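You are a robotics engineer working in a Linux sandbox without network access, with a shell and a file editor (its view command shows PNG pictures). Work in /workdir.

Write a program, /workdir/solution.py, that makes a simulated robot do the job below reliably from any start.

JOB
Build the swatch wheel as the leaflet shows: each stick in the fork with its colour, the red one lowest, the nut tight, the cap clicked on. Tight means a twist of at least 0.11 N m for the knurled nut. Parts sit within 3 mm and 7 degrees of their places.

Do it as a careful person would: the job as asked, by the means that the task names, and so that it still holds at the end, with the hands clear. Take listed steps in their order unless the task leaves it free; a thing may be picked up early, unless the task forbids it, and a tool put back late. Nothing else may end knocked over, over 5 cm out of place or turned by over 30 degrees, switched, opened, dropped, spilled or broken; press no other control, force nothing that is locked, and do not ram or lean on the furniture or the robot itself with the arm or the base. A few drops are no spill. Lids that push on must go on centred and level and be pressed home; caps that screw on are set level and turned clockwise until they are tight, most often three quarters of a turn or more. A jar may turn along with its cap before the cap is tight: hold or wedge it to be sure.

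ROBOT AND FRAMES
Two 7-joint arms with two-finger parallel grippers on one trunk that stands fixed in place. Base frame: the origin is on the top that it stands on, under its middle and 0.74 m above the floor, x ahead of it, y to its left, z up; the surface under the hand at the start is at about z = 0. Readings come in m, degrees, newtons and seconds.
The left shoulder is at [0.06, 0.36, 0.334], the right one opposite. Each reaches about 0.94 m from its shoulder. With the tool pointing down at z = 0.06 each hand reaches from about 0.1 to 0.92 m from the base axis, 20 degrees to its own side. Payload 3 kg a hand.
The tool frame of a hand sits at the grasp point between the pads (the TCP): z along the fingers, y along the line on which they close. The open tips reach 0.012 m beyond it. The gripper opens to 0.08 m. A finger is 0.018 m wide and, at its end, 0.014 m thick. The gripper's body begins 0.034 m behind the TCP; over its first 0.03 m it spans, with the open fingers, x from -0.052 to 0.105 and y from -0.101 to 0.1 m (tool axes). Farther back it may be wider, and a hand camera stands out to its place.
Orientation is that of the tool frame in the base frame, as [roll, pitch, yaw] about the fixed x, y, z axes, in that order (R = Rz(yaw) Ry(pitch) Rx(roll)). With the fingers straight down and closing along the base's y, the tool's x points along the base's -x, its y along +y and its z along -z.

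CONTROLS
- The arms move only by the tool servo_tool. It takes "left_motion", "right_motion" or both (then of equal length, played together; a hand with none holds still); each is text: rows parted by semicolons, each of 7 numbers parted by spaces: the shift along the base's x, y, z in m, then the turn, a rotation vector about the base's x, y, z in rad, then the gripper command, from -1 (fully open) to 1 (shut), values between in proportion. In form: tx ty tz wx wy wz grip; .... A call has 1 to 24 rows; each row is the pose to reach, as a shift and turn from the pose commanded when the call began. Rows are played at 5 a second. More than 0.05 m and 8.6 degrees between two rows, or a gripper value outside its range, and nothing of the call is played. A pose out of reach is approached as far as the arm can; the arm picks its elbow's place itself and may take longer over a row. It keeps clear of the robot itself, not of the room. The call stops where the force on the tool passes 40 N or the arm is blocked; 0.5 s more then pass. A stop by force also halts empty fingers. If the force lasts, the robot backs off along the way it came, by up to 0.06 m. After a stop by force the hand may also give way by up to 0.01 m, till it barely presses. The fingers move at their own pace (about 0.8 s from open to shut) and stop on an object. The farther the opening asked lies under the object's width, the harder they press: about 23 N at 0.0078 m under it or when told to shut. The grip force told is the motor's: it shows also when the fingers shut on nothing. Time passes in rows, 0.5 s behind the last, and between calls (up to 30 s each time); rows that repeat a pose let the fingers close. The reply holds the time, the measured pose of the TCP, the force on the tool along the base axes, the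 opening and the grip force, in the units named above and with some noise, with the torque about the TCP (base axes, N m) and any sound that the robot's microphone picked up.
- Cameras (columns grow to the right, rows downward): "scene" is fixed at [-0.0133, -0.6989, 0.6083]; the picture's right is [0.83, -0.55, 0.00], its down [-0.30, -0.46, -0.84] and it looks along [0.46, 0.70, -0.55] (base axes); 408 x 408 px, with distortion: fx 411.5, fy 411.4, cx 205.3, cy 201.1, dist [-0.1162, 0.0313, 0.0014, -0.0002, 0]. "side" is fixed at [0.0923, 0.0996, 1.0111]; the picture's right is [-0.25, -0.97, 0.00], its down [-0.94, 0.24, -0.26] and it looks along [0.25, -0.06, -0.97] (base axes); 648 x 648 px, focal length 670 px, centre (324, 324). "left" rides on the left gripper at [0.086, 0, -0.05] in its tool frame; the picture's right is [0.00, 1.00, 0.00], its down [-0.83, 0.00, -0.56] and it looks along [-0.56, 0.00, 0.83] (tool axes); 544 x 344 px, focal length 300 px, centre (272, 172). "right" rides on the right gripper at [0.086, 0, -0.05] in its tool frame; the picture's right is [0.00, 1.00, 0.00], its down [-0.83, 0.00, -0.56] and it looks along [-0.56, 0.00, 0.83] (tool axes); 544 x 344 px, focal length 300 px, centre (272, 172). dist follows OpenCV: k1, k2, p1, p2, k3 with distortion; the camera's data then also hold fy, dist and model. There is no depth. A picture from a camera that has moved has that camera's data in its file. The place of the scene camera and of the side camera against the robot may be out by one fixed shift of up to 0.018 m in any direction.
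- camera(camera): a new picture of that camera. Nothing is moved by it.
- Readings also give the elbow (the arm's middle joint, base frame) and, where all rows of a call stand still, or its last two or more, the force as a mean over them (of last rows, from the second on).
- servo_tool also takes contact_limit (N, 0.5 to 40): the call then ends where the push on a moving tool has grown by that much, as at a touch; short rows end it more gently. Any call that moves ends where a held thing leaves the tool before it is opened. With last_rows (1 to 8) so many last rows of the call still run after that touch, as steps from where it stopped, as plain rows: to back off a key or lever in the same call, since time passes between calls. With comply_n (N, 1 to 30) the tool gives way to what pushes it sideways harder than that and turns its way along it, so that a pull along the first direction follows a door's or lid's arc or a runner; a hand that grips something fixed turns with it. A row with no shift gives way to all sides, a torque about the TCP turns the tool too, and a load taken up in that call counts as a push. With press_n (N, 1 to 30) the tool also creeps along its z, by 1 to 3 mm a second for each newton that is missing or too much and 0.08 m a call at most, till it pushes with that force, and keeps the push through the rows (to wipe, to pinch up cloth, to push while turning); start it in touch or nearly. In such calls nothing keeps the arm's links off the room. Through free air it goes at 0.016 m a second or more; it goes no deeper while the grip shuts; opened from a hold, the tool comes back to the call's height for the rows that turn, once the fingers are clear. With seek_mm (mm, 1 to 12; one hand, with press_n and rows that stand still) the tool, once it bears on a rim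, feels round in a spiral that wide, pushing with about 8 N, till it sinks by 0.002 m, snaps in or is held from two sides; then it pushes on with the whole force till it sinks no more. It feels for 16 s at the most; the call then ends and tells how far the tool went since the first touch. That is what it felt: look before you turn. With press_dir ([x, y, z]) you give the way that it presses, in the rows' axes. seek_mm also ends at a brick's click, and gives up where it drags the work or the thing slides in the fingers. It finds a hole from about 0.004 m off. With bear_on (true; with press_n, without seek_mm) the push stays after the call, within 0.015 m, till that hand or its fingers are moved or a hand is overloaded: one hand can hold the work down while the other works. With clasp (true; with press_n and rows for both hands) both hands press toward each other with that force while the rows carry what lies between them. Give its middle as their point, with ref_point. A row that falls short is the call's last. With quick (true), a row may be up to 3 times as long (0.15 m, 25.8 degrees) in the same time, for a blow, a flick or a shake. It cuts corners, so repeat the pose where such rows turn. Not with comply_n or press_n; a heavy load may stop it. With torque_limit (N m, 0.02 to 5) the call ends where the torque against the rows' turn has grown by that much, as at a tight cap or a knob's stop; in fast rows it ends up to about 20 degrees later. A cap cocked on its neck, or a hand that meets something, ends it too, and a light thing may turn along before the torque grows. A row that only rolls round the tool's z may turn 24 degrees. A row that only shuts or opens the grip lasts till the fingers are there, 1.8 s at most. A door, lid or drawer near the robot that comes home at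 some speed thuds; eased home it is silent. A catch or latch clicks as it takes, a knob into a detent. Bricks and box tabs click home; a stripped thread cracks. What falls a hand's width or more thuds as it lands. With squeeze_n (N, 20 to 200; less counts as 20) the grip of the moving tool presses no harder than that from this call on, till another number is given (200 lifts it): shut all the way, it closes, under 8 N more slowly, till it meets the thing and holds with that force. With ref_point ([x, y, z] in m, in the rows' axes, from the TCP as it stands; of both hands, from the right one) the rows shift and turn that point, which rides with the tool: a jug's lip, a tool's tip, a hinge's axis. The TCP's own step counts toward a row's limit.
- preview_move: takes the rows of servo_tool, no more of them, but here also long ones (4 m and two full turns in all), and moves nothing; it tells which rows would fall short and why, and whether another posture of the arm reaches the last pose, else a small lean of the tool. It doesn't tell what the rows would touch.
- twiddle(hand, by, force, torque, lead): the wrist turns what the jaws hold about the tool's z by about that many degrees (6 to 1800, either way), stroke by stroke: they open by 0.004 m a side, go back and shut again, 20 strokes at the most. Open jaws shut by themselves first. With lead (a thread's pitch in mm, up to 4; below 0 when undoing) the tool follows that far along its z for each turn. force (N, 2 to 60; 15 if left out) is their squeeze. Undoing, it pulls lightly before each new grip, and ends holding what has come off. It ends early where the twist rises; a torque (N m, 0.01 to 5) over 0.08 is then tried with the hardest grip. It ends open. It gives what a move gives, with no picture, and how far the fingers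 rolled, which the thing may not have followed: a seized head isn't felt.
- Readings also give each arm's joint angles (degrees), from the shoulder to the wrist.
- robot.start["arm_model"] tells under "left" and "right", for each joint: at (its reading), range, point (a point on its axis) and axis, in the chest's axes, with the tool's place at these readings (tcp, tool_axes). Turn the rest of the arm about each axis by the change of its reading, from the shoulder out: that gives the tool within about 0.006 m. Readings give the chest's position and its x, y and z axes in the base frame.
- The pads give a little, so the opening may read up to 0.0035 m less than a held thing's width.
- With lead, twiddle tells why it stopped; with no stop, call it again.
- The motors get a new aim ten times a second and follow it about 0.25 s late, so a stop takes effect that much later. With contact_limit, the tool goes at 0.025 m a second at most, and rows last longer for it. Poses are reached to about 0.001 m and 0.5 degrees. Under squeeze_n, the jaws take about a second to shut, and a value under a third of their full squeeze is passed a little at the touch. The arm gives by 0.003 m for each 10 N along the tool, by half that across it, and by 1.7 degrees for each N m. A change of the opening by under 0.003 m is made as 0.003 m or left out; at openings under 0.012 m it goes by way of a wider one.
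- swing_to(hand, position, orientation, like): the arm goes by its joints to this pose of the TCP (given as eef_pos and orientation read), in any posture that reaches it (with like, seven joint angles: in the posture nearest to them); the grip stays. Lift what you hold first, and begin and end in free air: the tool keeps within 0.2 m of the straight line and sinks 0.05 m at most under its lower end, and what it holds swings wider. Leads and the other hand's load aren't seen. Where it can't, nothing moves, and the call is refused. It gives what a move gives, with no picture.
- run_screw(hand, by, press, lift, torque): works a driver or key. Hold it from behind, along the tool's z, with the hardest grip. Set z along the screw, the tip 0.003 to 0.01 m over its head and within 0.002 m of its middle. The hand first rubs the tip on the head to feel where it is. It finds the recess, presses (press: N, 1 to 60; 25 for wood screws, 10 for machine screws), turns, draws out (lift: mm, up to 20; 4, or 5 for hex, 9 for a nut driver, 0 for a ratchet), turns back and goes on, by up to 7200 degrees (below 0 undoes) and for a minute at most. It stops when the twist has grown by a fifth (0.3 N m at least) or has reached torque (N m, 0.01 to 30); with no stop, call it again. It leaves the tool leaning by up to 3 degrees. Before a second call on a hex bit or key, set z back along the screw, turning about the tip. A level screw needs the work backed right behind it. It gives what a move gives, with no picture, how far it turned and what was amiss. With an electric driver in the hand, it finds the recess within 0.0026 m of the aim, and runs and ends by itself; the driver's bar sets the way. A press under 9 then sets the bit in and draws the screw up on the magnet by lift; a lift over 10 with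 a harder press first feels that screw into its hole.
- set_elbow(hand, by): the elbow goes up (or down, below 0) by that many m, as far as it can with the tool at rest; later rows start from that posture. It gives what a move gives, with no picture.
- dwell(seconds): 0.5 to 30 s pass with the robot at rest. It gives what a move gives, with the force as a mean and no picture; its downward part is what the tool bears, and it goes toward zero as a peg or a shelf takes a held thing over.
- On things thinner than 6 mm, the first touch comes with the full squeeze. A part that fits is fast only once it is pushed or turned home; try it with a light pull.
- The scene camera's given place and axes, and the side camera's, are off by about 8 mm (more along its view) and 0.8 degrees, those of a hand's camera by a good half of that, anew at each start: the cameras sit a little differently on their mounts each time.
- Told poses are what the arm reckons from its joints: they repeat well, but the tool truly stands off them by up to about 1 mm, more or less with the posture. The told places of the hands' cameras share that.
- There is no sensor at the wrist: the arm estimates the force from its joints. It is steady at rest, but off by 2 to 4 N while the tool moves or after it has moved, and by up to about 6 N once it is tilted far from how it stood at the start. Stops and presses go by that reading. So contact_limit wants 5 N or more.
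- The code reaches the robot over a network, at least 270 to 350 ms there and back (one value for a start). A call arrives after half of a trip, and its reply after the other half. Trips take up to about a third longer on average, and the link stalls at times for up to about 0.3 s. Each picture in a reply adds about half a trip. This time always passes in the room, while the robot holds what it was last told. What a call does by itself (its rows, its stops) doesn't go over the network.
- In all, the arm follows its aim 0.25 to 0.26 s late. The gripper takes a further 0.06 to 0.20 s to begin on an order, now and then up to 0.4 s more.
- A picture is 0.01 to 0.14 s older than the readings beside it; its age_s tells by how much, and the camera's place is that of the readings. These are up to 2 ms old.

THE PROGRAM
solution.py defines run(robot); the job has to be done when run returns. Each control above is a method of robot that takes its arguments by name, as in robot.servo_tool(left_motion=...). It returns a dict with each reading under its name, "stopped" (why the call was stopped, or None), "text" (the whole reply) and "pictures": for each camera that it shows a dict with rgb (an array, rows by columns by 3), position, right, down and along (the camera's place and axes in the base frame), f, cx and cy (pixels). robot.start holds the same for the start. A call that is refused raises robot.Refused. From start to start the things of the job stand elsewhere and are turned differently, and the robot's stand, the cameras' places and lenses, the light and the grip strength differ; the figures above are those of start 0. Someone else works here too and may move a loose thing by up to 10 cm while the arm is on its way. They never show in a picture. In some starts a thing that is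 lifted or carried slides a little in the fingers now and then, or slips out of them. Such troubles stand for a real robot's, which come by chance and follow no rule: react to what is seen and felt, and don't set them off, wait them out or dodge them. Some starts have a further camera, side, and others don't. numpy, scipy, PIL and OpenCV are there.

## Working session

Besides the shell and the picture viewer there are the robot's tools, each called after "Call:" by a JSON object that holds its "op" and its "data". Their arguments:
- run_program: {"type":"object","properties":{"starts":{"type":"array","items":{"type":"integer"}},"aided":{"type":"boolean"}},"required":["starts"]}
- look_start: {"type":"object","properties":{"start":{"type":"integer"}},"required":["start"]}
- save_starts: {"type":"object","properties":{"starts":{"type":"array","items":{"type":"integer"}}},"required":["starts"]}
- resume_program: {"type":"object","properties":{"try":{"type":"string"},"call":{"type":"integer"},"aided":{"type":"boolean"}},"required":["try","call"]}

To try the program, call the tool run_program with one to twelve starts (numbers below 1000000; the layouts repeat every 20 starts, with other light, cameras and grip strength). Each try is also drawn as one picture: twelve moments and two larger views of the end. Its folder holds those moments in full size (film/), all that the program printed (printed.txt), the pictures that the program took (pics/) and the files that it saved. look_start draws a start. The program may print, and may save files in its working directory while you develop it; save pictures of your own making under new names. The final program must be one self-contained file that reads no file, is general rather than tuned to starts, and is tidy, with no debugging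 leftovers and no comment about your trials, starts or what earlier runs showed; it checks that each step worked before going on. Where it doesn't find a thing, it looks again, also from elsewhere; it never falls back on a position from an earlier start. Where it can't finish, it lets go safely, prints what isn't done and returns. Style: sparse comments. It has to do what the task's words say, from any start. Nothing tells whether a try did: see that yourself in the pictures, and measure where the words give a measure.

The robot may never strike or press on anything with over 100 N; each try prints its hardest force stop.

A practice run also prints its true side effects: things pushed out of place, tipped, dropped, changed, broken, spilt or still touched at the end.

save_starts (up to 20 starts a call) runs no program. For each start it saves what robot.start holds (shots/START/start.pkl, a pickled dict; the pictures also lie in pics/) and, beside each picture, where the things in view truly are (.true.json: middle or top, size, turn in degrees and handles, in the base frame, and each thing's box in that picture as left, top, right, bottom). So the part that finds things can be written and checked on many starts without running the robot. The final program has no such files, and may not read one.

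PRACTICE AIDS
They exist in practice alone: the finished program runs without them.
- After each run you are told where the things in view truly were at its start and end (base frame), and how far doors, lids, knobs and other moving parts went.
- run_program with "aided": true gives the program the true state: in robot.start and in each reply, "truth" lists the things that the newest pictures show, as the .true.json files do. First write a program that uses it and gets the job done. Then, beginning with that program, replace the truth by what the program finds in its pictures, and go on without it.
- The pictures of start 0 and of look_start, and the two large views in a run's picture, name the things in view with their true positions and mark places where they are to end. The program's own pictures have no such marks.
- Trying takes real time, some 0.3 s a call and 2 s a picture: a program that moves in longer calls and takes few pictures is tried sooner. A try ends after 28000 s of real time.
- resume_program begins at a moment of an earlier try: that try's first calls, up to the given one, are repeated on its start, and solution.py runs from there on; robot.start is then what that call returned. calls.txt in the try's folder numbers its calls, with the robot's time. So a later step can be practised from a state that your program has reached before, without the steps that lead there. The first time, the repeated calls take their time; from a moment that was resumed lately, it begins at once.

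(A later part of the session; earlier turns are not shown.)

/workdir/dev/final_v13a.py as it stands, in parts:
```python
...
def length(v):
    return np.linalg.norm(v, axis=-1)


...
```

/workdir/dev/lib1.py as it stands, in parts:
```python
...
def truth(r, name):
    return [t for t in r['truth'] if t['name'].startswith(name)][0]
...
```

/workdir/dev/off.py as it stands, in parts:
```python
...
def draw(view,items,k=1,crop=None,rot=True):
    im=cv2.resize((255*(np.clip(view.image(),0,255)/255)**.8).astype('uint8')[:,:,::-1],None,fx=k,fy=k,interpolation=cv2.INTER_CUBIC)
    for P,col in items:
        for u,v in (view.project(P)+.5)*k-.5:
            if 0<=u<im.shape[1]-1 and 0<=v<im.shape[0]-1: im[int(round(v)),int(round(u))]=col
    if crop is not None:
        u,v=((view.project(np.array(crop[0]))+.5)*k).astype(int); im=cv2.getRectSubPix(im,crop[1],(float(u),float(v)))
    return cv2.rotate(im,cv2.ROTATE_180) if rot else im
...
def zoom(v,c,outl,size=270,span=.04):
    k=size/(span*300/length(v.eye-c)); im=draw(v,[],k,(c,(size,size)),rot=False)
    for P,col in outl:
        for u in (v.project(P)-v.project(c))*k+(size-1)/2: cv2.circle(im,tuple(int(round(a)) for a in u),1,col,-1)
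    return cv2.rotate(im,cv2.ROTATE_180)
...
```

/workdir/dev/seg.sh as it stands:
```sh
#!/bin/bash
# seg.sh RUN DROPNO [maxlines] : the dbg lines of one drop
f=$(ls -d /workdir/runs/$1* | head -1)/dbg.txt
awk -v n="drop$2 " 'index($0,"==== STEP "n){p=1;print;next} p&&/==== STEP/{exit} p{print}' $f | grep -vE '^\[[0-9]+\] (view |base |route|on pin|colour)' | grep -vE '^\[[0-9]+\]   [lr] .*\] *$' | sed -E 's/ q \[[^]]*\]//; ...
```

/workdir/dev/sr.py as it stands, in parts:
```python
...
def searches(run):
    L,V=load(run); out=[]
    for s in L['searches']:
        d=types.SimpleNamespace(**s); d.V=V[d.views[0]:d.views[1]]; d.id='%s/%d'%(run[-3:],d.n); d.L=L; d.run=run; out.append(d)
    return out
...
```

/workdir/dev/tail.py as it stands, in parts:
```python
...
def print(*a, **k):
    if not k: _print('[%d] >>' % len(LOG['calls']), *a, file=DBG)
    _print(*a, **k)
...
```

Call:
{"op": "run_program", "data": {"starts": [326,327,328,329,330,331,332,333], "aided": true}}

```text
start 326: the program ran to its end; ended at 4145 s after 1800 calls; force stops 0; side effects: none; picture: runs/066_start326/film.png
truly, at the start (base frame, m): hub collar middle [0.249, 0.167, 0.006], turned -23.0 degrees; red display stick middle [0.379, 0.124, 0.018], turned -3.0 degrees; orange display stick middle [0.434, -0.329, 0.018], turned -7.0 degrees; yellow display stick middle [0.384, 0.22, 0.018], turned -3.0 degrees; green display stick middle [0.375, 0.06, 0.018], turned -3.0 degrees; teal display stick middle [0.426, -0.392, 0.018], turned -7.0 degrees; blue display stick middle [0.381, 0.156, 0.018], turned -3.0 degrees; purple display stick middle [0.438, -0.297, 0.018], turned -7.0 degrees; pink display stick middle [0.418, -0.456, 0.018], turned -7.0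 degrees; white display stick middle [0.377, 0.092, 0.018], turned -3.0 degrees; beige display stick middle [0.43, -0.36, 0.018], turned -7.0 degrees; brown display stick middle [0.382, 0.188, 0.018], turned -3.0 degrees; grey display stick middle [0.373, 0.028, 0.018], turned -3.0 degrees; black display stick middle [0.422, -0.424, 0.018], turned -7.0 degrees; hub washer middle [0.482, 0.081, 0.004], turned 11.0 degrees; knurled nut middle [0.51, -0.184, 0.006], turned 100.0 degrees
truly, at the end (base frame, m): hub collar middle [0.37, -0.15, 0.018], turned -155.0 degrees; red display stick middle [0.314, -0.15, 0.026], turned -180.0 degrees; orange display stick middle [0.321, -0.124, 0.028], turned 153.0 degrees; yellow display stick middle [0.339, -0.104, 0.031], turned 125.0 degrees; green display stick middle [0.363, -0.095, 0.033], turned 97.0 degrees; teal display stick middle [0.39, -0.098, 0.035], turned 69.0 degrees; blue display stick middle [0.412, -0.113, 0.037], turned 41.0 degrees; purple display stick middle [0.424, -0.137, 0.039], turned 14.0 degrees; pink display stick middle [0.424, -0.163, 0.041], turned -13.0 degrees; white display stick middle [0.412, -0.186, 0.043], turned -41.0 degrees; beige display stick middle [0.39, -0.202, 0.045], turned -69.0 degrees; brown display stick middle [0.363, -0.205, 0.047], turned -97.0 degrees; grey display stick middle [0.338, -0.196, 0.049], turned -125.0 degrees; black display stick middle [0.321, -0.176, 0.051], turned -152.0 degrees; hub washer middle [0.33, -0.161, 0.025], turned -51.0 degrees; knurled nut middle [0.209, -0.031, 0.006], turned 158.0 degrees
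D1 collar [r219 k13.0 z9 t90 err3] OK
D5 purple [r129 k8.7 z2 t0] D D D D F OK
Setback moved
Setback moved
Setback moved
Setback: the washer has to go on again
Setback: the black stick has to go on again
Setback: the grey stick has to go on again
D10 washer [r41 k12.5 z25 t120] unreach [r41 k12.5 z25 t120] unreach [r41 k12.5 z25 t120] unreach [r41 k12.5 z25 t120] unreach [r41 k12.5 z25 t120] unreach [r41 k12.5 z25 t120] unreach FAIL
Not done: fit the washer, fit the nut, tighten the nut, fit the cap, click the cap on, see all sticks in their forks.
calls 1800 views 418 cpu 1202

start 327: the program ran to its end; ended at 3858 s after 1727 calls; force stops 0; side effects: none; picture: runs/066_start327/film.png
truly, at the start (base frame, m): hub collar middle [0.169, 0.027, 0.006], turned 69.0 degrees; red display stick middle [0.326, 0.165, 0.018], turned -16.0 degrees; orange display stick middle [0.338, -0.36, 0.018], turned 4.0 degrees; yellow display stick middle [0.353, 0.257, 0.018], turned -16.0 degrees; green display stick middle [0.308, 0.103, 0.018], turned -16.0 degrees; teal display stick middle [0.342, -0.424, 0.018], turned 4.0 degrees; blue display stick middle [0.335, 0.196, 0.018], turned -16.0 degrees; purple display stick middle [0.336, -0.328, 0.018], turned 4.0 degrees; pink display stick middle [0.347, -0.488, 0.018], turned 4.0 degrees; white display stick middle [0.317, 0.134, 0.018], turned -16.0 degrees; beige display stick middle [0.34, -0.392, 0.018], turned 4.0 degrees; brown display stick middle [0.344, 0.226, 0.018], turned -16.0 degrees; grey display stick middle [0.299, 0.073, 0.018], turned -16.0 degrees; black display stick middle [0.344, -0.456, 0.018], turned 4.0 degrees; hub washer middle [0.112, -0.038, 0.004], turned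 21.0 degrees; knurled nut middle [0.137, -0.214, 0.006], turned -65.0 degrees
truly, at the end (base frame, m): hub collar middle [0.319, -0.148, 0.018], turned 24.0 degrees; red display stick middle [0.264, -0.149, 0.026], turned -180.0 degrees; orange display stick middle [0.269, -0.123, 0.028], turned 153.0 degrees; yellow display stick middle [0.289, -0.103, 0.03], turned 124.0 degrees; green display stick middle [0.313, -0.093, 0.032], turned 97.0 degrees; teal display stick middle [0.339, -0.097, 0.034], turned 69.0 degrees; blue display stick middle [0.361, -0.111, 0.037], turned 41.0 degrees; purple display stick middle [0.374, -0.135, 0.039], turned 14.0 degrees; pink display stick middle [0.374, -0.161, 0.041], turned -13.0 degrees; white display stick middle [0.361, -0.185, 0.043], turned -42.0 degrees; beige display stick middle [0.339, -0.2, 0.045], turned -69.0 degrees; brown display stick middle [0.313, -0.203, 0.047], turned -97.0 degrees; grey display stick middle [0.288, -0.194, 0.049], turned -125.0 degrees; black display stick middle [0.271, -0.174, 0.051], turned -152.0 degrees; hub washer middle [0.319, -0.148, 0.053], turned -66.0 degrees; knurled nut middle [0.32, -0.148, 0.065], turned 103.0 degrees
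D1 collar [r233 k1.8 z6 t0 err60] OK
D3 collar [r144 k2.5 z9 t13 err4] OK
D7 grey [r33 k0.4 z27 t171] F [r260 k4.1 z1 t178] moved [r222 k4.4 z1 t178] T OK
Setback moved
D9 nut [r119 k8.0 z12 t90] F [r185 k1.9 z12 t90 err3] T OK
D12 cap [?] D [?] OK
The swatch wheel is built.
calls 1727 views 359 cpu 715

start 328: the program ran to its end; ended at 4417 s after 1897 calls; force stops 0; side effects: none; picture: runs/066_start328/film.png
truly, at the start (base frame, m): hub collar middle [0.171, 0.263, 0.006], turned -121.0 degrees; red display stick middle [0.336, 0.183, 0.018], turned 14.0 degrees; orange display stick middle [0.441, -0.264, 0.018], turned 29.0 degrees; yellow display stick middle [0.314, 0.276, 0.018], turned 14.0 degrees; green display stick middle [0.352, 0.121, 0.018], turned 14.0 degrees; teal display stick middle [0.473, -0.32, 0.018], turned 29.0 degrees; blue display stick middle [0.329, 0.214, 0.018], turned 14.0 degrees; purple display stick middle [0.426, -0.236, 0.018], turned 29.0 degrees; pink display stick middle [0.504, -0.376, 0.018], turned 29.0 degrees; white display stick middle [0.344, 0.152, 0.018], turned 14.0 degrees; beige display stick middle [0.457, -0.292, 0.018], turned 29.0 degrees; brown display stick middle [0.321, 0.245, 0.018], turned 14.0 degrees; grey display stick middle [0.359, 0.09, 0.018], turned 14.0 degrees; black display stick middle [0.488, -0.348, 0.018], turned 29.0 degrees; hub washer middle [0.455, 0.395, 0.004], turned -67.0 degrees; knurled nut middle [0.12, -0.241, 0.006], turned 142.0 degrees
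truly, at the end (base frame, m): hub collar middle [0.37, -0.049, 0.018], turned 112.0 degrees; red display stick middle [0.314, -0.05, 0.026], turned -180.0 degrees; orange display stick middle [0.321, -0.023, 0.028], turned 152.0 degrees; yellow display stick middle [0.337, -0.003, 0.03], turned 125.0 degrees; green display stick middle [0.364, 0.005, 0.032], turned 96.0 degrees; teal display stick middle [0.39, 0.002, 0.034], turned 69.0 degrees; blue display stick middle [0.412, -0.013, 0.037], turned 41.0 degrees; purple display stick middle [0.424, -0.036, 0.039], turned 14.0 degrees; pink display stick middle [0.424, -0.062, 0.041], turned -14.0 degrees; white display stick middle [0.412, -0.085, 0.043], turned -41.0 degrees; beige display stick middle [0.39, -0.101, 0.045], turned -69.0 degrees; brown display stick middle [0.364, -0.104, 0.047], turned -96.0 degrees; grey display stick middle [0.339, -0.095, 0.049], turned -124.0 degrees; black display stick middle [0.321, -0.075, 0.051], turned -152.0 degrees; hub washer middle [0.37, -0.049, 0.053], turned 177.0 degrees; knurled nut middle [0.37, -0.049, 0.065], turned 112.0 degrees
Setback: the washer has to go on again
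Setback: the black stick has to go on again
Setback: the grey stick has to go on again
D11 nut [r49 k0.3 z32 t34 err3] F [r181 k1.0 z6 t0] OK
D12 cap [?] unreach [?] unreach [?] unreach [?] unreach [?] unreach [?] unreach FAIL
Not done: fit the cap, click the cap on, see all sticks in their forks.
calls 1897 views 438 cpu 1719

start 329: the program ran to its end; ended at 1661 s after 601 calls; force stops 0; side effects: none; picture: runs/066_start329/film.png
truly, at the start (base frame, m): hub collar middle [0.274, 0.086, 0.006], turned 69.0 degrees; red display stick middle [0.415, 0.181, 0.018], turned 13.0 degrees; orange display stick middle [0.3, -0.264, 0.018], turned -1.0 degrees; yellow display stick middle [0.394, 0.274, 0.018], turned 13.0 degrees; green display stick middle [0.43, 0.118, 0.018], turned 13.0 degrees; teal display stick middle [0.299, -0.328, 0.018], turned -1.0 degrees; blue display stick middle [0.408, 0.212, 0.018], turned 13.0 degrees; purple display stick middle [0.301, -0.232, 0.018], turned -1.0 degrees; pink display stick middle [0.298, -0.392, 0.018], turned -1.0 degrees; white display stick middle [0.422, 0.15, 0.018], turned 13.0 degrees; beige display stick middle [0.3, -0.296, 0.018], turned -1.0 degrees; brown display stick middle [0.401, 0.243, 0.018], turned 13.0 degrees; grey display stick middle [0.437, 0.087, 0.018], turned 13.0 degrees; black display stick middle [0.298, -0.36, 0.018], turned -1.0 degrees; hub washer middle [0.292, 0.195, 0.004], turned -16.0 degrees; knurled nut middle [0.48, -0.27, 0.006], turned 149.0 degrees
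truly, at the end (base frame, m): hub collar middle [0.337, -0.077, 0.021], turned -156.0 degrees; red display stick middle [0.415, 0.181, 0.018], turned 13.0 degrees; orange display stick middle [0.45, -0.36, 0.002], turned 0.0 degrees; yellow display stick middle [0.394, 0.274, 0.018], turned 13.0 degrees; green display stick middle [0.43, 0.118, 0.018], turned 13.0 degrees; teal display stick middle [0.299, -0.328, 0.018], turned -1.0 degrees; blue display stick middle [0.408, 0.212, 0.018], turned 13.0 degrees; purple display stick middle [0.18, 0.03, 0.002], turned 45.0 degrees; pink display stick middle [0.298, -0.392, 0.018], turned -1.0 degrees; white display stick middle [0.422, 0.15, 0.018], turned 13.0 degrees; beige display stick middle [0.3, -0.296, 0.018], turned -1.0 degrees; brown display stick middle [0.401, 0.243, 0.018], turned 13.0 degrees; grey display stick middle [0.437, 0.087, 0.018], turned 13.0 degrees; black display stick middle [0.298, -0.36, 0.018], turned -1.0 degrees; hub washer middle [0.292, 0.195, 0.004], turned -16.0 degrees; knurled nut middle [0.48, -0.27, 0.006], turned 149.0 degrees
D1 collar [r28 k4.6 z21 t90 err341] moved [r29 k4.6 z21 t90 err628] moved [r29 k4.6 z21 t90 err628] moved [r29 k4.6 z21 t90 err629] moved [r29 k4.6 z21 t90 err623] moved [r29 k4.6 z21 t90 err628] moved FAIL
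Not done: fit the collar, fit the red stick, fit the orange stick, fit the yellow stick, fit the green stick, fit the teal stick, fit the blue stick, fit the purple stick, fit the pink stick, fit the white stick, fit the beige stick, fit the brown stick, fit the grey stick, fit the black stick, fit the washer, fit the nut, tighten the nut, fit the cap, click the cap on, see all sticks in their forks.
calls 601 views 143 cpu 915

start 330: the program ran to its end; ended at 5201 s after 2294 calls; force stops 1, the hardest at 40 N; side effects: none; picture: runs/066_start330/film.png
truly, at the start (base frame, m): hub collar middle [0.241, 0.186, 0.006], turned 142.0 degrees; red display stick middle [0.354, 0.212, 0.018], turned -14.0 degrees; orange display stick middle [0.296, -0.264, 0.018], turned 30.0 degrees; yellow display stick middle [0.377, 0.305, 0.018], turned -14.0 degrees; green display stick middle [0.339, 0.15, 0.018], turned -14.0 degrees; teal display stick middle [0.328, -0.32, 0.018], turned 30.0 degrees; blue display stick middle [0.362, 0.243, 0.018], turned -14.0 degrees; purple display stick middle [0.28, -0.237, 0.018], turned 30.0 degrees; pink display stick middle [0.36, -0.375, 0.018], turned 30.0 degrees; white display stick middle [0.347, 0.181, 0.018], turned -14.0 degrees; beige display stick middle [0.312, -0.292, 0.018], turned 30.0 degrees; brown display stick middle [0.37, 0.274, 0.018], turned -14.0 degrees; grey display stick middle [0.332, 0.119, 0.018], turned -14.0 degrees; black display stick middle [0.344, -0.348, 0.018], turned 30.0 degrees; hub washer middle [0.235, 0.011, 0.004], turned 159.0 degrees; knurled nut middle [0.494, -0.105, 0.006], turned 2.0 degrees
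truly, at the end (base frame, m): hub collar middle [0.368, -0.05, 0.018], turned -75.0 degrees; red display stick middle [0.312, -0.051, 0.026], turned -180.0 degrees; orange display stick middle [0.318, -0.024, 0.028], turned 152.0 degrees; yellow display stick middle [0.335, -0.005, 0.03], turned 125.0 degrees; green display stick middle [0.361, 0.005, 0.032], turned 97.0 degrees; teal display stick middle [0.387, 0.002, 0.034], turned 70.0 degrees; blue display stick middle [0.409, -0.013, 0.037], turned 41.0 degrees; purple display stick middle [0.421, -0.037, 0.039], turned 14.0 degrees; pink display stick middle [0.422, -0.063, 0.041], turned -13.0 degrees; white display stick middle [0.409, -0.087, 0.043], turned -41.0 degrees; beige display stick middle [0.387, -0.102, 0.045], turned -69.0 degrees; brown display stick middle [0.361, -0.105, 0.047], turned -96.0 degrees; grey display stick middle [0.336, -0.096, 0.049], turned -124.0 degrees; black display stick middle [0.319, -0.076, 0.051], turned -152.0 degrees; hub washer middle [0.368, -0.05, 0.053], turned -24.0 degrees; knurled nut middle [0.367, -0.05, 0.065], turned -139.0 degrees
Setback: the cap is not where it was
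D4 red [r209 k3.1 z20 t0] F miss [r213 k3.1 z20 t0] F D D D D OK
D6 yellow [r121 k3.2 z2 t0] F slip OK
Setback: the washer has to go on again
Setback: the black stick has to go on again
Setback: the grey stick has to go on again
The swatch wheel is built.
calls 2294 views 495 cpu 855

start 331: the program ran to its end; ended at 4916 s after 2167 calls; force stops 0; side effects: none; picture: runs/066_start331/film.png
truly, at the start (base frame, m): hub collar middle [0.292, 0.125, 0.006], turned 82.0 degrees; red display stick middle [0.451, 0.225, 0.018], turned -24.0 degrees; orange display stick middle [0.357, -0.288, 0.018], turned 8.0 degrees; yellow display stick middle [0.49, 0.313, 0.018], turned -24.0 degrees; green display stick middle [0.425, 0.167, 0.018], turned -24.0 degrees; teal display stick middle [0.365, -0.352, 0.018], turned 8.0 degrees; blue display stick middle [0.464, 0.254, 0.018], turned -24.0 degrees; purple display stick middle [0.352, -0.257, 0.018], turned 8.0 degrees; pink display stick middle [0.374, -0.415, 0.018], turned 8.0 degrees; white display stick middle [0.438, 0.196, 0.018], turned -24.0 degrees; beige display stick middle [0.361, -0.32, 0.018], turned 8.0 degrees; brown display stick middle [0.477, 0.284, 0.018], turned -24.0 degrees; grey display stick middle [0.412, 0.138, 0.018], turned -24.0 degrees; black display stick middle [0.37, -0.383, 0.018], turned 8.0 degrees; hub washer middle [0.108, 0.091, 0.004], turned 2.0 degrees; knurled nut middle [0.121, -0.155, 0.006], turned 16.0 degrees
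truly, at the end (base frame, m): hub collar middle [0.37, -0.048, 0.018], turned -22.0 degrees; red display stick middle [0.315, -0.048, 0.026], turned -180.0 degrees; orange display stick middle [0.321, -0.021, 0.028], turned 152.0 degrees; yellow display stick middle [0.339, -0.002, 0.03], turned 124.0 degrees; green display stick middle [0.364, 0.008, 0.032], turned 96.0 degrees; teal display stick middle [0.39, 0.005, 0.034], turned 69.0 degrees; blue display stick middle [0.412, -0.011, 0.037], turned 41.0 degrees; purple display stick middle [0.424, -0.035, 0.039], turned 14.0 degrees; pink display stick middle [0.424, -0.061, 0.041], turned -14.0 degrees; white display stick middle [0.412, -0.085, 0.043], turned -42.0 degrees; beige display stick middle [0.389, -0.1, 0.045], turned -69.0 degrees; brown display stick middle [0.363, -0.102, 0.047], turned -97.0 degrees; grey display stick middle [0.339, -0.093, 0.049], turned -125.0 degrees; black display stick middle [0.32, -0.073, 0.051], turned -152.0 degrees; hub washer middle [0.37, -0.047, 0.053], turned 22.0 degrees; knurled nut middle [0.37, -0.048, 0.065], turned -137.0 degrees
D2 collar [r31 k0.9 z21 t90] F miss [r31 k0.9 z21 t90] F [r195 k1.2 z9 t90] OK
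D3 collar [r99 k1.6 z11 t141 err3] F miss [r106 k1.7 z6 t180] F [r106 k1.7 z6 t180 err86] OK
D4 red [r47 k2.3 z31 t20 err3] F OK
Setback the right arm cannot swing there: it found no way 
D7 purple [r194 k9.6 z17 t14] F moved OK
Setback moved
D10 washer [r298 k1.0 z4 t0 err95] OK
The swatch wheel is built.
calls 2167 views 469 cpu 851

start 332: the program ran to its end; ended at 4950 s after 2266 calls; force stops 0; side effects: none; picture: runs/066_start332/film.png
truly, at the start (base frame, m): hub collar middle [0.211, 0.271, 0.006], turned -145.0 degrees; red display stick middle [0.458, 0.296, 0.018], turned -2.0 degrees; orange display stick middle [0.337, -0.181, 0.018], turned -17.0 degrees; yellow display stick middle [0.461, 0.392, 0.018], turned -2.0 degrees; green display stick middle [0.455, 0.232, 0.018], turned -2.0 degrees; teal display stick middle [0.318, -0.242, 0.018], turned -17.0 degrees; blue display stick middle [0.459, 0.328, 0.018], turned -2.0 degrees; purple display stick middle [0.347, -0.15, 0.018], turned -17.0 degrees; pink display stick middle [0.3, -0.303, 0.018], turned -17.0 degrees; white display stick middle [0.456, 0.264, 0.018], turned -2.0 degrees; beige display stick middle [0.328, -0.211, 0.018], turned -17.0 degrees; brown display stick middle [0.46, 0.36, 0.018], turned -2.0 degrees; grey display stick middle [0.454, 0.2, 0.018], turned -2.0 degrees; black display stick middle [0.309, -0.272, 0.018], turned -17.0 degrees; hub washer middle [0.508, 0.067, 0.004], turned -42.0 degrees; knurled nut middle [0.495, -0.012, 0.006], turned 36.0 degrees
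truly, at the end (base frame, m): hub collar middle [0.37, -0.001, 0.018], turned 23.0 degrees; red display stick middle [0.313, -0.001, 0.026], turned 180.0 degrees; orange display stick middle [0.32, 0.025, 0.028], turned 152.0 degrees; yellow display stick middle [0.338, 0.045, 0.031], turned 125.0 degrees; green display stick middle [0.363, 0.054, 0.033], turned 97.0 degrees; teal display stick middle [0.389, 0.051, 0.035], turned 69.0 degrees; blue display stick middle [0.411, 0.036, 0.037], turned 41.0 degrees; purple display stick middle [0.423, 0.012, 0.039], turned 14.0 degrees; pink display stick middle [0.423, -0.014, 0.041], turned -13.0 degrees; white display stick middle [0.411, -0.038, 0.043], turned -41.0 degrees; beige display stick middle [0.389, -0.053, 0.045], turned -70.0 degrees; brown display stick middle [0.362, -0.056, 0.047], turned -97.0 degrees; grey display stick middle [0.338, -0.047, 0.049], turned -125.0 degrees; black display stick middle [0.448, -0.136, 0.002], turned 109.0 degrees; hub washer middle [0.337, -0.034, 0.016], turned 21.0 degrees; knurled nut middle [0.41, -0.291, 0.006], turned 46.0 degrees
Setback: the washer has to go on again
OUT ['black']
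Setback: the black stick has to go on again
Setback: the grey stick has to go on again
Setback left
Setback the black stick is not in the fingers as it was
Setback moved
Setback the black stick does not go on the pin
Setback notin
Setback unseen
Setback touch
Setback left
Not done: fit the black stick, fit the washer, fit the nut, tighten the nut, fit the cap, click the cap on, see all sticks in their forks.
calls 2266 views 509 cpu 926

start 333: the program ran to its end; ended at 1750 s after 665 calls; force stops 0; side effects: none; picture: runs/066_start333/film.png
truly, at the start (base frame, m): hub collar middle [0.2, -0.036, 0.006], turned -109.0 degrees; red display stick middle [0.285, 0.288, 0.018], turned -7.0 degrees; orange display stick middle [0.371, -0.111, 0.018], turned 5.0 degrees; yellow display stick middle [0.297, 0.384, 0.018], turned -7.0 degrees; green display stick middle [0.278, 0.225, 0.018], turned -7.0 degrees; teal display stick middle [0.376, -0.175, 0.018], turned 5.0 degrees; blue display stick middle [0.289, 0.32, 0.018], turned -7.0 degrees; purple display stick middle [0.368, -0.079, 0.018], turned 5.0 degrees; pink display stick middle [0.382, -0.238, 0.018], turned 5.0 degrees; white display stick middle [0.282, 0.256, 0.018], turned -7.0 degrees; beige display stick middle [0.373, -0.143, 0.018], turned 5.0 degrees; brown display stick middle [0.293, 0.352, 0.018], turned -7.0 degrees; grey display stick middle [0.274, 0.193, 0.018], turned -7.0 degrees; black display stick middle [0.379, -0.207, 0.018], turned 5.0 degrees; hub washer middle [0.157, 0.181, 0.004], turned 23.0 degrees; knurled nut middle [0.208, -0.147, 0.006], turned 174.0 degrees
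truly, at the end (base frame, m): hub collar middle [-0.019, -0.101, 0.006], turned -34.0 degrees; red display stick middle [0.285, 0.288, 0.018], turned -7.0 degrees; orange display stick middle [0.371, -0.111, 0.018], turned 5.0 degrees; yellow display stick middle [0.297, 0.384, 0.018], turned -7.0 degrees; green display stick middle [0.278, 0.225, 0.018], turned -7.0 degrees; teal display stick middle [0.376, -0.175, 0.018], turned 5.0 degrees; blue display stick middle [0.289, 0.32, 0.018], turned -7.0 degrees; purple display stick middle [0.368, -0.079, 0.018], turned 5.0 degrees; pink display stick middle [0.382, -0.238, 0.018], turned 5.0 degrees; white display stick middle [0.282, 0.256, 0.018], turned -7.0 degrees; beige display stick middle [0.373, -0.143, 0.018], turned 5.0 degrees; brown display stick middle [0.293, 0.352, 0.018], turned -7.0 degrees; grey display stick middle [0.274, 0.193, 0.018], turned -7.0 degrees; black display stick middle [0.379, -0.207, 0.018], turned 5.0 degrees; hub washer middle [0.15, 0.15, 0.004], turned 33.0 degrees; knurled nut middle [0.208, -0.147, 0.006], turned 174.0 degrees
D1 collar [r371 k12.1 z6 t0] the right arm finds no clear way [r371 k12.1 z6 t0] the right arm finds no clear way [r371 k12.1 z6 t0] the right arm finds no clear way [r371 k12.1 z6 t0] the right arm finds no clear way [r371 k12.1 z6 t0] the right arm finds no clear way [r371 k12.1 z6 t0] the right arm finds no clear way FAIL
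Not done: fit the collar, fit the red stick, fit the orange stick, fit the yellow stick, fit the green stick, fit the teal stick, fit the blue stick, fit the purple stick, fit the pink stick, fit the white stick, fit the beige stick, fit the brown stick, fit the grey stick, fit the black stick, fit the washer, fit the nut, tighten the nut, fit the cap, click the cap on, see all sticks in their forks.
calls 665 views 159 cpu 845
```

```bash
cd /workdir; ls -la runs/066*/log.pkl | awk '{print $5}' | xargs; dev/seg.sh 066_start329 1 45; cat dev/sr.py
```

```text
246101002 212928496 257891563 86138167 291865590 276391374 299006849 95350701
[174] ==== STEP drop1 collar
[194] guess collar [50.95 4.23 12.18] 55.9064
[197] spot collar [ 327.51 -149.72 3.45] [-0.01 -0. -1. ] [-1. -0.01 0.01] 85.9581 0.3468
[197] guess collar [50.95 4.23 12.18] 55.9064
[201] spot collar [ 299.69 -146.71 2.44] [-0.01 -0.02 -1. ] [-0.43 -0.9 0.03] 89.8276 0.4946
[201] guess collar [50.95 4.23 12.18] 55.9064
[205] spot collar [ 294.03 -140.04 1.24] [ 0.01 0. -1. ] [-1. -0.01 -0.01] 87.142 0.3695
[223] blob collar [ 489.56 -255.06 9. ] 0.5867
[235] checked 0.1522
[235] guess collar [ 76.48 -277.22 15.92] 91.9918
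[235] guess collar [630.81 153.82 13.01] 83.2947
[235] guess collar [624.4 160.62 27.11] 83.2657
[253] blob collar [ 16.91 -282.3 9.01] 0.4985
[253] blob collar [ -27.17 -293.19 6.05] 0.4767
[253] guess collar [ 693.29 -245.86 8.22] 85.2235
[253] guess collar [ 685.12 -248.74 29.84] 85.2085
[253] guess collar [ 673.56 -247.07 7.89] 85.2129
[269] blob collar [-11.11 430.62 8.98] 0.5598
[269] guess collar [576.28 549.58 13.88] 85.3337
[279] spot collar [-296.41 -649.42 -0.51] [-0. 0.02 -1. ] [-0.2 0.98 0.02] 150.2305 0.3896
[279] guess collar [573.72 543.43 20.15] 85.3326
[287] spot collar [-264.68 -663.07 1.49] [-0.01 0.07 -1. ] [ 0.12 -0.99 -0.08] 141.2239 0.387
[287] guess collar [589.51 541.36 24.05] 85.2918
[295] spot collar [-345.05 -666.94 22.24] [ 0. -0.01 -1. ] [ 0.14 -0.99 0.01] 139.0775 0.3061
[295] TRUTH [r28 k4.6 z21 t90 err341]
[295] examine collar True []
[295] >> Setback the collar is not where it was
[305] guess collar [30.63 33.29 0.05] 150.0707
[311] spot collar [ 295.97 -130.61 0.65] [-0.02 0. -1. ] [ 1. -0.02 -0.02] 182.7202 0.4321
[311] guess collar [-13.81 47.65 -5.01] 154.562
[311] guess collar [31.32 31.86 -0.11] 160.7704
[315] spot collar [ 284.03 -132.43 0.3 ] [-0.05 -0. -1. ] [-1. -0. 0.05] 179.6019 0.3047
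[333] guess collar [625.11 156.77 17.14] 83.1735
[333] guess collar [ 74.96 -279.46 10.49] 92.6817
[333] guess collar [637.27 155.54 8.24] 83.1218
[349] blob collar [ -19.87 -292.23 9.01] 0.5252
[349] guess collar [ 686.72 -242.86 25.53] 85.2969
[349] guess collar [ 698.76 -238.09 8.09] 85.299
[349] guess collar [ 686.38 -242.97 12.6 ] 85.2949
[365] blob collar [-32.62 430.2 8.99] 0.6781
[365] TRUTH [r29 k4.6 z21 t90 err628]
[366] examine collar True []
[366] >> Setback the collar is not where it was
[388] blob collar [ 489.82 -255.68 8.99] 0.5455
[400] checked 0.1666
from off import *
def searches(run):
    L,V=load(run); out=[]
    for s in L['searches']:
        d=types.SimpleNamespace(**s); d.V=V[d.views[0]:d.views[1]]; d.id='%s/%d'%(run[-3:],d.n); d.L=L; d.run=run; out.append(d)
    return out
def room_of(d):
    r=object.__new__(Room); r.__dict__.update(base=d.base,stack=d.stack,leaflet=d.leaflet,racks=d.racks,loose=dict(d.loose),on_pin=d.on_pin,astray=set(),arms=[]); return r
```

```bash
cd /workdir/dev; cat > q2.py <<'E'
from sr import *
D=searches(sys.argv[1]); d=D[int(sys.argv[2])]; c=np.array(d.truth['centre']); print(d.name,d.views,c,len(D))
ims=[zoom(v,c,[],270,.07) for v in d.V[:4]]+[draw(v,[(c[None],(0,0,255))]) for v in d.V[:2]]
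cv2.imwrite('/workdir/view/a.png',np.vstack([np.hstack(ims[:4]),np.hstack(ims[4:])[:,:1080]]))
E
OMP_NUM_THREADS=1 python3 q2.py 066_start329 0
```

```text
collar (39, 67) [ 0.34 -0.08  0.02] 6
```

View /workdir/view/a.png

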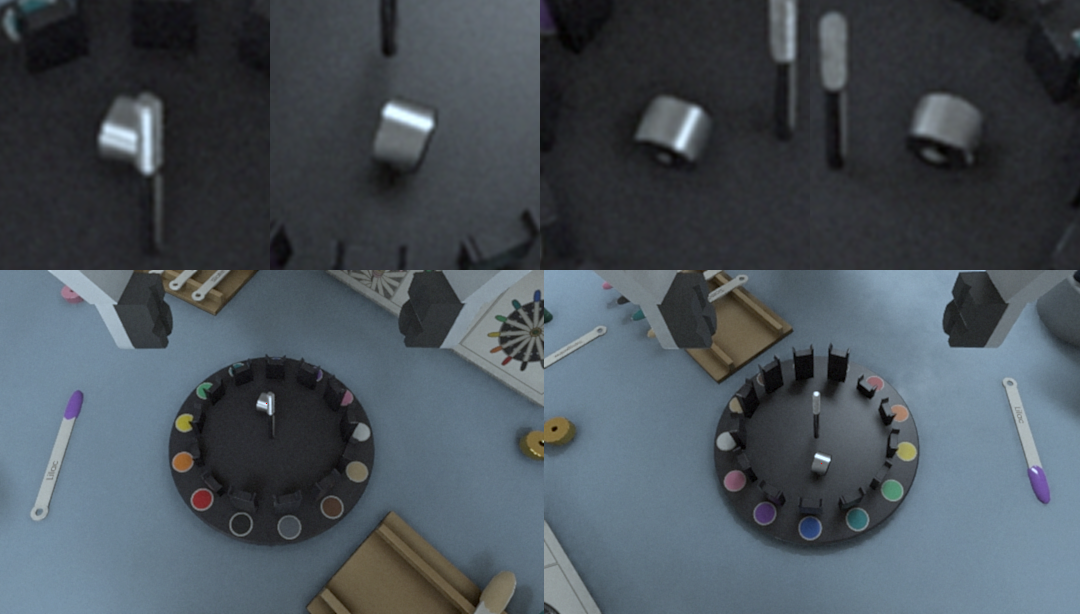

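```bash
cd /workdir; f=runs/066_start332/dbg.txt; n=$(grep -n "washer has to go" $f | head -1 | cut -d: -f1); tail -n +$((n-8)) $f | grep -vE '^\[[0-9]+\] (view |base |route|on pin|colour|lettering|guess|stick |hover)' | grep -vE '^\[[0-9]+\]   [lr] .*\] *$' | sed -E 's/ q \[[^]]*\]//; s/  +/ /g; s/(PLAN.*(True|False)) .*/\1/; s/stopped in row/row/' | cut -c1-150 | head -110
```

```text
[1085] spot nut [-40.79 291.61 -0.53] [-0.93 0.38 -0.02] [-0.03 -0.01 1. ] 309.1539 0.9463
[1085] TRUTH [r294 k9.5 z6 t0]
[1089] forks [1. 1. 1. 0.96 0.97 0.97 0.94 0.96 0.89 0.96 0.99 0.7 0.79]
[1089] >> Setback: the washer has to go on again
[1089] ==== STEP washer
[1112] spot washer [ 0.32 0.01 57.72] [ 0.51 0.86 -0.04] [-0. -0.04 -1. ] 474.165 0.9782
[1112] TRUTH [r1 k12.0 z53 t1]
[1112] REACH washer right 0.16 lean 0 w 0.0262 0.0362 [-0.35 0.17 -4.49] False [-0. 0. 0.]
[1141] blob washer [210.77 120.3 3.97] 0.9729
[1141] TRUTH [r201 k1.3 z6 t0]
[1144] forks [1. 0.95 0.91 0.94 0.97 0.97 0.94 0.95 0.86 0.95 0.85 0.89 0.23]
[1147] forks [0.19]
[1150] forks [0.12]
[1150] >> Setback: the black stick has to go on again
[1150] ==== STEP black
[1176] spot black [ 159.41 -120.96 2.51] [ 0.99 -0.1 -0.02] [0.02 0.03 1. ] 776.4761 0.903
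[1176] TRUTH [r155 k1.7 z2 t0]
[1176] REACH black right 3.1 lean 0 w 0.0111 0.0211 [54. 0. 11.1] True [19.05 11. 0. ]
[1182] r [264.4 116. 12.7] w 0.0213 F [0.7 1.4 1.5] row 5 (right hand): the force on the tool changed by as much as was asked; the commanded pose now 
[1226] spot black [ 155.53 -179.43 2.34] [ 1. 0. -0.02] [ 0.02 -0.12 0.99] 814.7006 0.5022
[1238] spot black [ 155.92 -179.46 2.09] [ 1. 0. -0.01] [ 0.01 -0.07 1. ] 810.1819 0.4881
[1250] spot black [ 156.02 -179.53 1.8 ] [ 1. 0. -0.01] [ 0.01 -0.16 0.99] 811.4993 0.4718
[1279] spot black [ 156.25 -179.26 0.88] [1. 0. 0.] [-0. -0.21 0.98] 849.1242 0.4357
[1291] spot black [ 156.39 -178.84 -0.02] [1. 0.01 0.03] [-0.02 -0.22 0.97] 878.8776 0.3992
[1303] spot black [ 156.46 -178.5 -1.2 ] [1. 0.02 0.05] [-0.04 -0.23 0.97] 876.8916 0.3714
[1333] spot black [ 155.47 -178.53 -0.85] [1. 0.02 0.04] [-0.03 -0.2 0.98] 843.5325 0.349
[1362] spot black [ 156.32 -178.08 -1.45] [1. 0.03 0.05] [-0.04 -0.19 0.98] 843.38 0.349
[1374] spot black [ 156.44 -179.2 1.1 ] [1. 0. 0.] [-0. -0.24 0.97] 880.3688 0.4376
[1386] spot black [ 156.25 -179.11 0.84] [1. 0.01 0.01] [-0.01 -0.17 0.99] 878.9858 0.4466
[1386] TRUTH [r207 k2.2 z2 t0]
[1390] forks [1. 1. 1. 0.96 0.97 0.96 0.94 0.96 0.89 0.97 0.99 0.7 ]
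[1390] >> Setback: the grey stick has to go on again
[1390] ==== STEP grey
[1414] spot grey [ 0.2 0.87 48.21] [-0.57 -0.82 -0. ] [-0.01 -0. 1. ] 793.5269 0.8452
[1414] TRUTH [r56 k11.0 z49 t0]
[1414] REACH grey right 1.52 lean 0 w 0.0111 0.0211 [79. 0.01 4. ] False [0. 0. 0.]
[1451] spot grey [-71.36 142.27 2.52] [ 0.71 -0.7 -0.01] [-0.04 -0.06 1. ] 1045.9624 0.9025
[1451] TRUTH [r212 k8.6 z2 t0]
[1455] forks [1. 1. 1. 0.96 0.97 0.97 0.94 0.96 0.9 0.97 0.99]
[1455] PLAN grey right 1.5 lean 0 [40. 0. 12.] True
[1462] r [ 470.9 -170.5 12.6] w 0.0184 F [1.6 1.6 2.3] row 9 (right hand): the force on the tool changed by as much as was asked; the commanded pose n
[1467] r [ 423.7 -104.3 119.4] w 0.0 F [2. 1.1 0.8] stopped (right hand): the held thing left the tool; the commanded pose is now the measured one
[1467] >> Setback the right arm was stopped on its way: stopped (right hand): the held thing left the tool; the commanded pose is now the measured one
[1492] spot grey [-26.24 167.24 3.04] [0.18 0.98 0.11] [ 0.14 -0.14 0.98] 852.1811 0.9448
[1492] TRUTH [r119 k9.1 z10 t9]
[1492] REACH grey left 2.29 lean 12 w 0.0112 0.0212 [47.54 1.09 6.76] False [ 15.22 -15.22 4.57]
[1542] spot grey [119.86 158.87 1.54] [-0.7 0.71 -0.01] [0.02 0.03 1. ] 1094.0427 0.9359
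[1542] TRUTH [r199 k11.7 z2 t0]
[1546] forks [1. 0.94 0.91 0.94 0.97 0.98 0.94 0.96 0.86 0.95 0.85]
[1546] PLAN grey left 2.5 lean 0 [40. 0. 12.] True
[1553] l [ 221.7 -130.9 12.4] w 0.0194 F [-0.2 0.1 1.4] row 8 (left hand): the force on the tool changed by as much as was asked; the commanded pose n
[1560] held grey [-0.49 -0.21 -0.08] [-0.02 -0.04 0.29] 0.9839 [-1.27 -0.06 0.88] [-0.01 1.45 0.12] 0.9839 1.7395 
[1562] held grey [-0.06 0. 0.06] [ 0.02 -0.03 0.15] 0.9272 [-0.42 0.07 0.55] [0.2 0.08 0.17] 0.928 0.1036 
[1565] tipped [ 2. -1.] 0.6309 0.432
[1566] l [347.4 -34.5 64.2] w 0.0099 F [ 0.3 -0.7 1.1] row 8 (left hand): the force on the tool changed by as much as was asked; the commanded pose no
[1569] seated [0. 0. 0.7] 0.7309 0.7309
[1569] ==== STEP black
[1569] PLAN black right 1.72 lean 0 [40. 0. 12.] True
[1579] r [258.2 179.7 12.8] w 0.019 F [1.9 0.6 1.3] row 9 (right hand): the force on the tool changed by as much as was asked; the commanded pose now 
[1586] held black [ 0.07 -0.11 0.02] [0.01 0. 0.03] 0.1274 [ 1.24 -0.21 0.73] [0.01 1.57 0.32] 0.323 4.6839 
[1588] held black [0.04 0.04 0.03] [-0. -0.01 -0. ] 0.1155 [ 0.04 -0.13 2.26] [0.14 2.93 0.61] 0.3146 4.7673 
[1588] >> Setback the black stick is not in the fingers as it was
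[1616] spot black [-68.57 137. 2.11] [ 0.71 -0.71 -0.02] [ 0. -0.02 1. ] 826.6036 0.5253
[1616] TRUTH [r206 k8.6 z2 t0]
[1620] forks [1. 1. 1. 0.96 0.97 0.97 0.94 0.96 0.89 0.96 0.98 0.7 ]
[1620] PLAN black left 2.17 lean 0 [40. 0. 12.] True
[1628] >> Setback the black stick is not where it was
[1652] spot black [-68.08 137.05 1.97] [ 0.71 -0.71 -0.02] [0.06 0.04 1. ] 781.185 0.5044
[1664] spot black [-68.15 136.88 2.44] [ 0.71 -0.71 -0.02] [0.09 0.07 0.99] 781.3269 0.5089
[1676] spot black [-68.1 137.29 2.22] [ 0.71 -0.7 -0.02] [-0.06 -0.09 0.99] 816.7125 0.5289
[1676] TRUTH [r206 k8.6 z2 t0]
[1680] forks [1. 1. 1. 0.96 0.97 0.96 0.94 0.96 0.89 0.96 0.98 0.69]
[1680] PLAN black right 3.0 lean 0 [30. 0. 12.] True
[1694] held black [-0.02 0.16 -0. ] [-0. 0. 0.12] 0.1042 [ -7.52 -0.13 -11.45] [ 0.11 -19.55 0.11] 0.2199 40.8457 
[1696] held black [0.07 0.13 0.03] [-0.01 -0. 0.11] 0.1215 [-19.67 -0.24 -5.34] [ 0.07 -6.14 0.07] 0.342 63.1227 
[1698] r [342.9 -15. 91.8] w 0.0099 F [1.7 1. 1.2] row 4 (right hand): the force on the tool changed by as much as was asked; the commanded pose now l
[1700] held black [0.1 0.21 0.05] [-0.01 0. 0.22] 0.116 [ -7.31 -0.08 -11.58] [ 0.14 -19.49 0.03] 0.1794 40.5638 
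[1702] held black [0.03 0.12 0.02] [-0. -0. 0.1] 0.0999 [-17.88 -0.37 -7.36] [ 0.1 -6.39 0.03] 0.3032 61.4182 
[1704] r [343. -14.8 91.5] w 0.0099 F [ 2.8 -1.2 1.3] row 4 (right hand): the force on the tool changed by as much as was asked; the commanded pose no
[1706] held black [ 0.02 -0.06 0.01] [-0. -0. 0.] 0.0774 [-14.2 -0.36 -2.23] [ 0.01 -4.33 0.24] 0.2469 41.5057 
[1708] held black [-0.03 -0.06 -0.01] [-0. 0. 0.] 0.0917 [-19.76 0.02 -3.75] [ 0.09 -8.23 -0.4 ] 0.354 60.5635 
[1710] r [343.6 -14.9 91.6] w 0.0099 F [2.3 0.6 2.1] row 4 (right hand): the force on the tool changed by as much as was asked; the commanded pose now
[1712] held black [-0.03 -0.06 -0.01] [-0. 0. -0.] 0.0905 [-9.06 0.22 -8.75] [ 0.12 -13.47 0.01] 0.1864 39.9705 
[1714] held black [ 0.05 -0.03 0.02] [-0. -0. 0.] 0.1064 [-19.62 -0.39 -5.04] [ 0.07 -9.93 -0.09] 0.3016 62.4671 
[1716] r [343.2 -14.4 91.5] w 0.0099 F [1.2 1.2 1.9] row 4 (right hand): the force on the tool changed by as much as was asked; the commanded pose now
[1718] held black [-0. -0.02 -0. ] [-0. -0. 0.] 0.0793 [ -6.91 -0.1 -12.52] [ 0.1 -19.88 -0. ] 0.2513 41.1658 
[1720] held black [ 0.04 -0.03 0.01] [-0. -0. 0.] 0.1054 [-19.15 -0.2 -4.79] [ 0.11 -7.83 0.03] 0.3677 60.6106 
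[1722] r [342.4 -15.2 91. ] w 0.0099 F [1.1 1.5 1.1] row 4 (right hand): the force on the tool changed by as much as was asked; the commanded pose now
[1724] held black [ 0.1 -0.08 0.04] [-0.02 -0. 0. ] 0.0809 [-10.92 0.38 -5.37] [ 0.05 -8.41 0.03] 0.2313 38.5905 
[1726] held black [ 0.1 -0.16 0.04] [-0.01 -0. -0. ] 0.1104 [-20.56 -0.38 -4.39] [-0.01 -6.54 0.01] 0.3339 64.0888 
[1728] r [344.5 -14.4 91.1] w 0.0099 F [1.8 1.9 1.4] row 4 (right hand): the force on the tool changed by as much as was asked; the commanded pose now
[1729] >> Setback the black stick does not go on the pin
[1756] spot black [-67.82 135.91 1.77] [ 0.71 -0.71 -0.01] [-0.01 -0.02 1. ] 844.6358 0.4582
[1768] spot black [-67.74 135.9 2.06] [ 0.71 -0.71 -0.01] [-0.1 -0.12 0.99] 851.1082 0.4972
[1780] spot black [-67.94 135.98 1.67] [ 0.71 -0.71 -0.01] [0.04 0.02 1. ] 849.5218 0.4757
[1809] spot black [-67.94 136.1 2.49] [ 0.71 -0.71 -0.02] [0.12 0.1 0.99] 854.7233 0.4931
[1821] spot black [-68.97 136.84 2.18] [ 0.7 -0.71 -0.01] [-0. -0.01 1. ] 865.0649 0.3873
[1833] spot black [-70.61 138.75 2.17] [ 0.71 -0.71 -0.01] [0.04 0.03 1. ] 865.852 0.435
[1878] spot black [-67.97 135.99 3. ] [ 0.71 -0.71 -0.02] [0.12 0.09 0.99] 850.7809 0.4937
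[1890] spot black [-67.7 135.86 1.47] [ 0.71 -0.71 -0. ] [0.06 0.06 1. ] 866.9121 0.4582
[1902] spot black [-70.17 138.05 0.89] [ 0.71 -0.71 0.01] [0.03 0.05 1. ] 868.3055 0.385
[1902] TRUTH [r205 k8.6 z2 t0]
[1902] REACH black right 4.65 lean 12 w 0.0112 0.0212 [51.5 1.95 12.05] True [0. 0. 0.]
[1908] r [ 473.8 -173.4 14.2] w 0.0215 F [1.8 0.4 1.1] row 8 (right hand): the force on the tool changed by as much as was asked; the commanded pose n
[1940] spot black [-165.57 178.17 2.61] [-1. -0.01 -0.02] [-0.02 -0.05 1. ] 828.0974 0.5404
[1940] TRUTH [r210 k8.6 z2 t0]
[1944] forks [1. 1. 1. 0.96 0.97 0.96 0.94 0.96 0.89 0.96 0.98 0.69]
[1944] PLAN black left 3.31 lean 0 [40. 0. 12.] True
[1954] l [ 498.4 -179.4 12.4] w 0.0194 F [-0.2 -0.5 1.2] row 9 (left hand): the force on the tool changed by as much as was asked; the commanded pose 
[1961] held black [-0.02 -0.12 -0.01] [-0. 0.01 0.02] 0.0544 [-12.64 -0.14 -1.4 ] [ 0.09 -1.84 -0.01] 0.3043 42.3735 
```

```bash
cd /workdir/dev; cat > q3.py <<'E'
from sr import *
D=searches('066_start332'); ims=[]
for d in D:
    if d.name=='black' and len(ims)<6:
        c=np.array(d.truth['centre']); print(d.views,d.truth)
        near=sorted(d.V,key=lambda v:length(v.eye-c))[:2]
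        ims+=[zoom(v,c,[],400,.15) for v in near]
cv2.imwrite('/workdir/view/a.png',np.vstack([np.hstack(ims[0::2]),np.hstack(ims[1::2])]))
E
OMP_NUM_THREADS=1 python3 q3.py; grep -E "^\[(11[12][0-9]|117[6-9]|11[89][0-9]|120[0-9])\]   [lr]" ../runs/066_start332/dbg.txt | sed -E 's/ q \[[^]]*\]//; s/  +/ /g' | cut -c1-90
```

```text
(254, 261) {'name': 'black display stick', 'centre': [0.266, 0.115, 0.002], 'size': [0.126, 0.015, 0.005], 'yaw': -6.0, 'tilt': 0, 'foot_top_z': [0.0, 0.005]}
(261, 307) {'name': 'black display stick', 'centre': [0.269, 0.18, 0.002], 'size': [0.126, 0.015, 0.005], 'yaw': 0.0, 'tilt': 0, 'foot_top_z': [0.0, 0.005]}
(349, 355) {'name': 'black display stick', 'centre': [0.477, -0.177, 0.002], 'size': [0.126, 0.015, 0.005], 'yaw': -45.0, 'tilt': 0, 'foot_top_z': [0.0, 0.005]}
[1110] r [348.9 28.6 86.4] w 0.0798 F [0.8 2.5 0.5] 
[1111] r [349. 28.5 86.4] w 0.0798 F [1.4 2.4 0.8] 
[1113] r [345.8 32.6 119.8] w 0.0798 F [1.2 1.7 0.6] 
[1114] r [370.9 0.4 181.9] w 0.0798 F [1. 1.8 0.5] 
[1115] r [370.8 0.5 182. ] w 0.0367 F [1.1 2. 0.8] 
[1116] r [370.6 0.8 112.4] w 0.0367 F [ 0.9 1.1 -0.4] 
[1117] r [370.7 0.3 65.7] w 0.0367 F [1.4 1. 1.5] 
[1118] r [370.6 0.3 61.8] w 0.0367 F [1. 0.5 1.7] 
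[1119] r [370.6 0.3 61.9] w 0.0367 F [1. 0.5 1.7] 
[1120] r [370.5 0.5 61.8] w 0.0258 F [0.6 1.4 1.5] 
[1121] r [370.5 0.4 61.9] w 0.0258 F [0.6 1.3 1.4] 
[1122] r [370.7 0.5 107.1] w 0.0258 F [ 0.8 1.9 -0.3] 
[1123] r [370.5 0.6 137.5] w 0.0258 F [ 1.2 1.3 -0.1] 
[1124] r [210. 120. 113.8] w 0.0258 F [2. 1.5 0.3] 
[1125] r [210. 120. 113.7] w 0.0258 F [2.1 1.5 0.1] 
[1126] r [210.1 120.6 27.9] w 0.0258 F [2. 1.8 0.7] 
[1127] r [210.1 120.9 14.7] w 0.0258 F [1.5 1.3 3.8] 
[1128] r [210. 120.1 13.6] w 0.0399 F [1.2 1.5 1.3] 
[1129] r [210. 120.4 113.6] w 0.0399 F [1.2 1.1 0.2] 
[1177] r [251.4 106.8 119.3] w 0.08 F [1.7 1.6 1.4] 
[1178] r [265. 115.5 132.5] w 0.08 F [1.5 1.4 0.5] 
[1179] r [264.9 115.4 132.4] w 0.0213 F [1.6 1.3 0.4] 
[1180] r [264.5 115.8 61.7] w 0.0213 F [1.1 1.8 1.1] 
[1181] r [264.3 115.9 15.7] w 0.0213 F [0.9 0.9 0.4] 
[1182] r [264.4 116. 12.7] w 0.0213 F [0.7 1.4 1.5] stopped in row 5 (right hand): the for
[1183] r [264.4 116. 12.7] w 0.0213 F [0.7 1.6 1.1] 
[1184] r [264.3 116. 13.4] w 0.0099 F [1.2 2.3 2.4] 
[1185] r [284.3 125.9 12.8] w 0.0099 F [0.1 1.7 3.7] 
[1186] r [284.3 126.2 79.6] w 0.0099 F [1.2 2.1 0.4] 
[1187] r [284.1 125.6 106.8] w 0.0099 F [1.4 2.1 1.4] 
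[1188] r [284.2 125.5 136.4] w 0.0099 F [1.7 1.7 0.3] 
[1189] r [267.6 180. 112.2] w 0.0099 F [1.4 1.2 1.2] 
[1190] r [268. 179.8 112.4] w 0.0099 F [1.5 1.2 1.2] 
[1191] r [268.2 180. 27.7] w 0.0099 F [0.5 1.3 0.6] 
[1192] r [268.2 179.8 12.6] w 0.0099 F [1.4 2.3 2.7] 
[1193] r [268.1 179.7 12.6] w 0.0238 F [1.3 2.2 1.8] 
[1194] r [267.7 180.1 113. ] w 0.0238 F [1.8 0.6 2.1] 
[1195] r [322.1 126.9 273.1] w 0.0238 F [1.7 2.1 0.9] 
[1196] r [274.5 152.2 176. ] w 0.0238 F [0.8 0.9 1.3] 
[1197] r [274.9 151.9 175.9] w 0.0798 F [0.6 0.7 1.3] 
[1199] r [395.9 83.6 302.1] w 0.0798 F [1. 1.9 1.4] 
[1200] r [240.6 174.7 175.9] w 0.0798 F [1.1 0.5 2. ] 
[1201] r [240.9 174.5 176.2] w 0.0798 F [1.1 0.5 2.1] 
[1203] r [344. 98.9 191.8] w 0.0798 F [1.1 2.1 1.1] 
[1204] r [297.2 185.3 175.9] w 0.0798 F [2.5 2.2 1.2] 
[1205] r [297.3 185.4 176. ] w 0.0798 F [2.1 2.2 1. ] 
[1207] r [ 525.8 -158.3 487.3] w 0.0798 F [ 1.9 2.2 -0.5] 
[1208] r [ 279.2 -419.8 699.8] w 0.0798 F [1.3 2. 1.3] 
[1209] l [420. 264.9 434.2] w 0.08 F [ 0. -0.2 0. ] 
```

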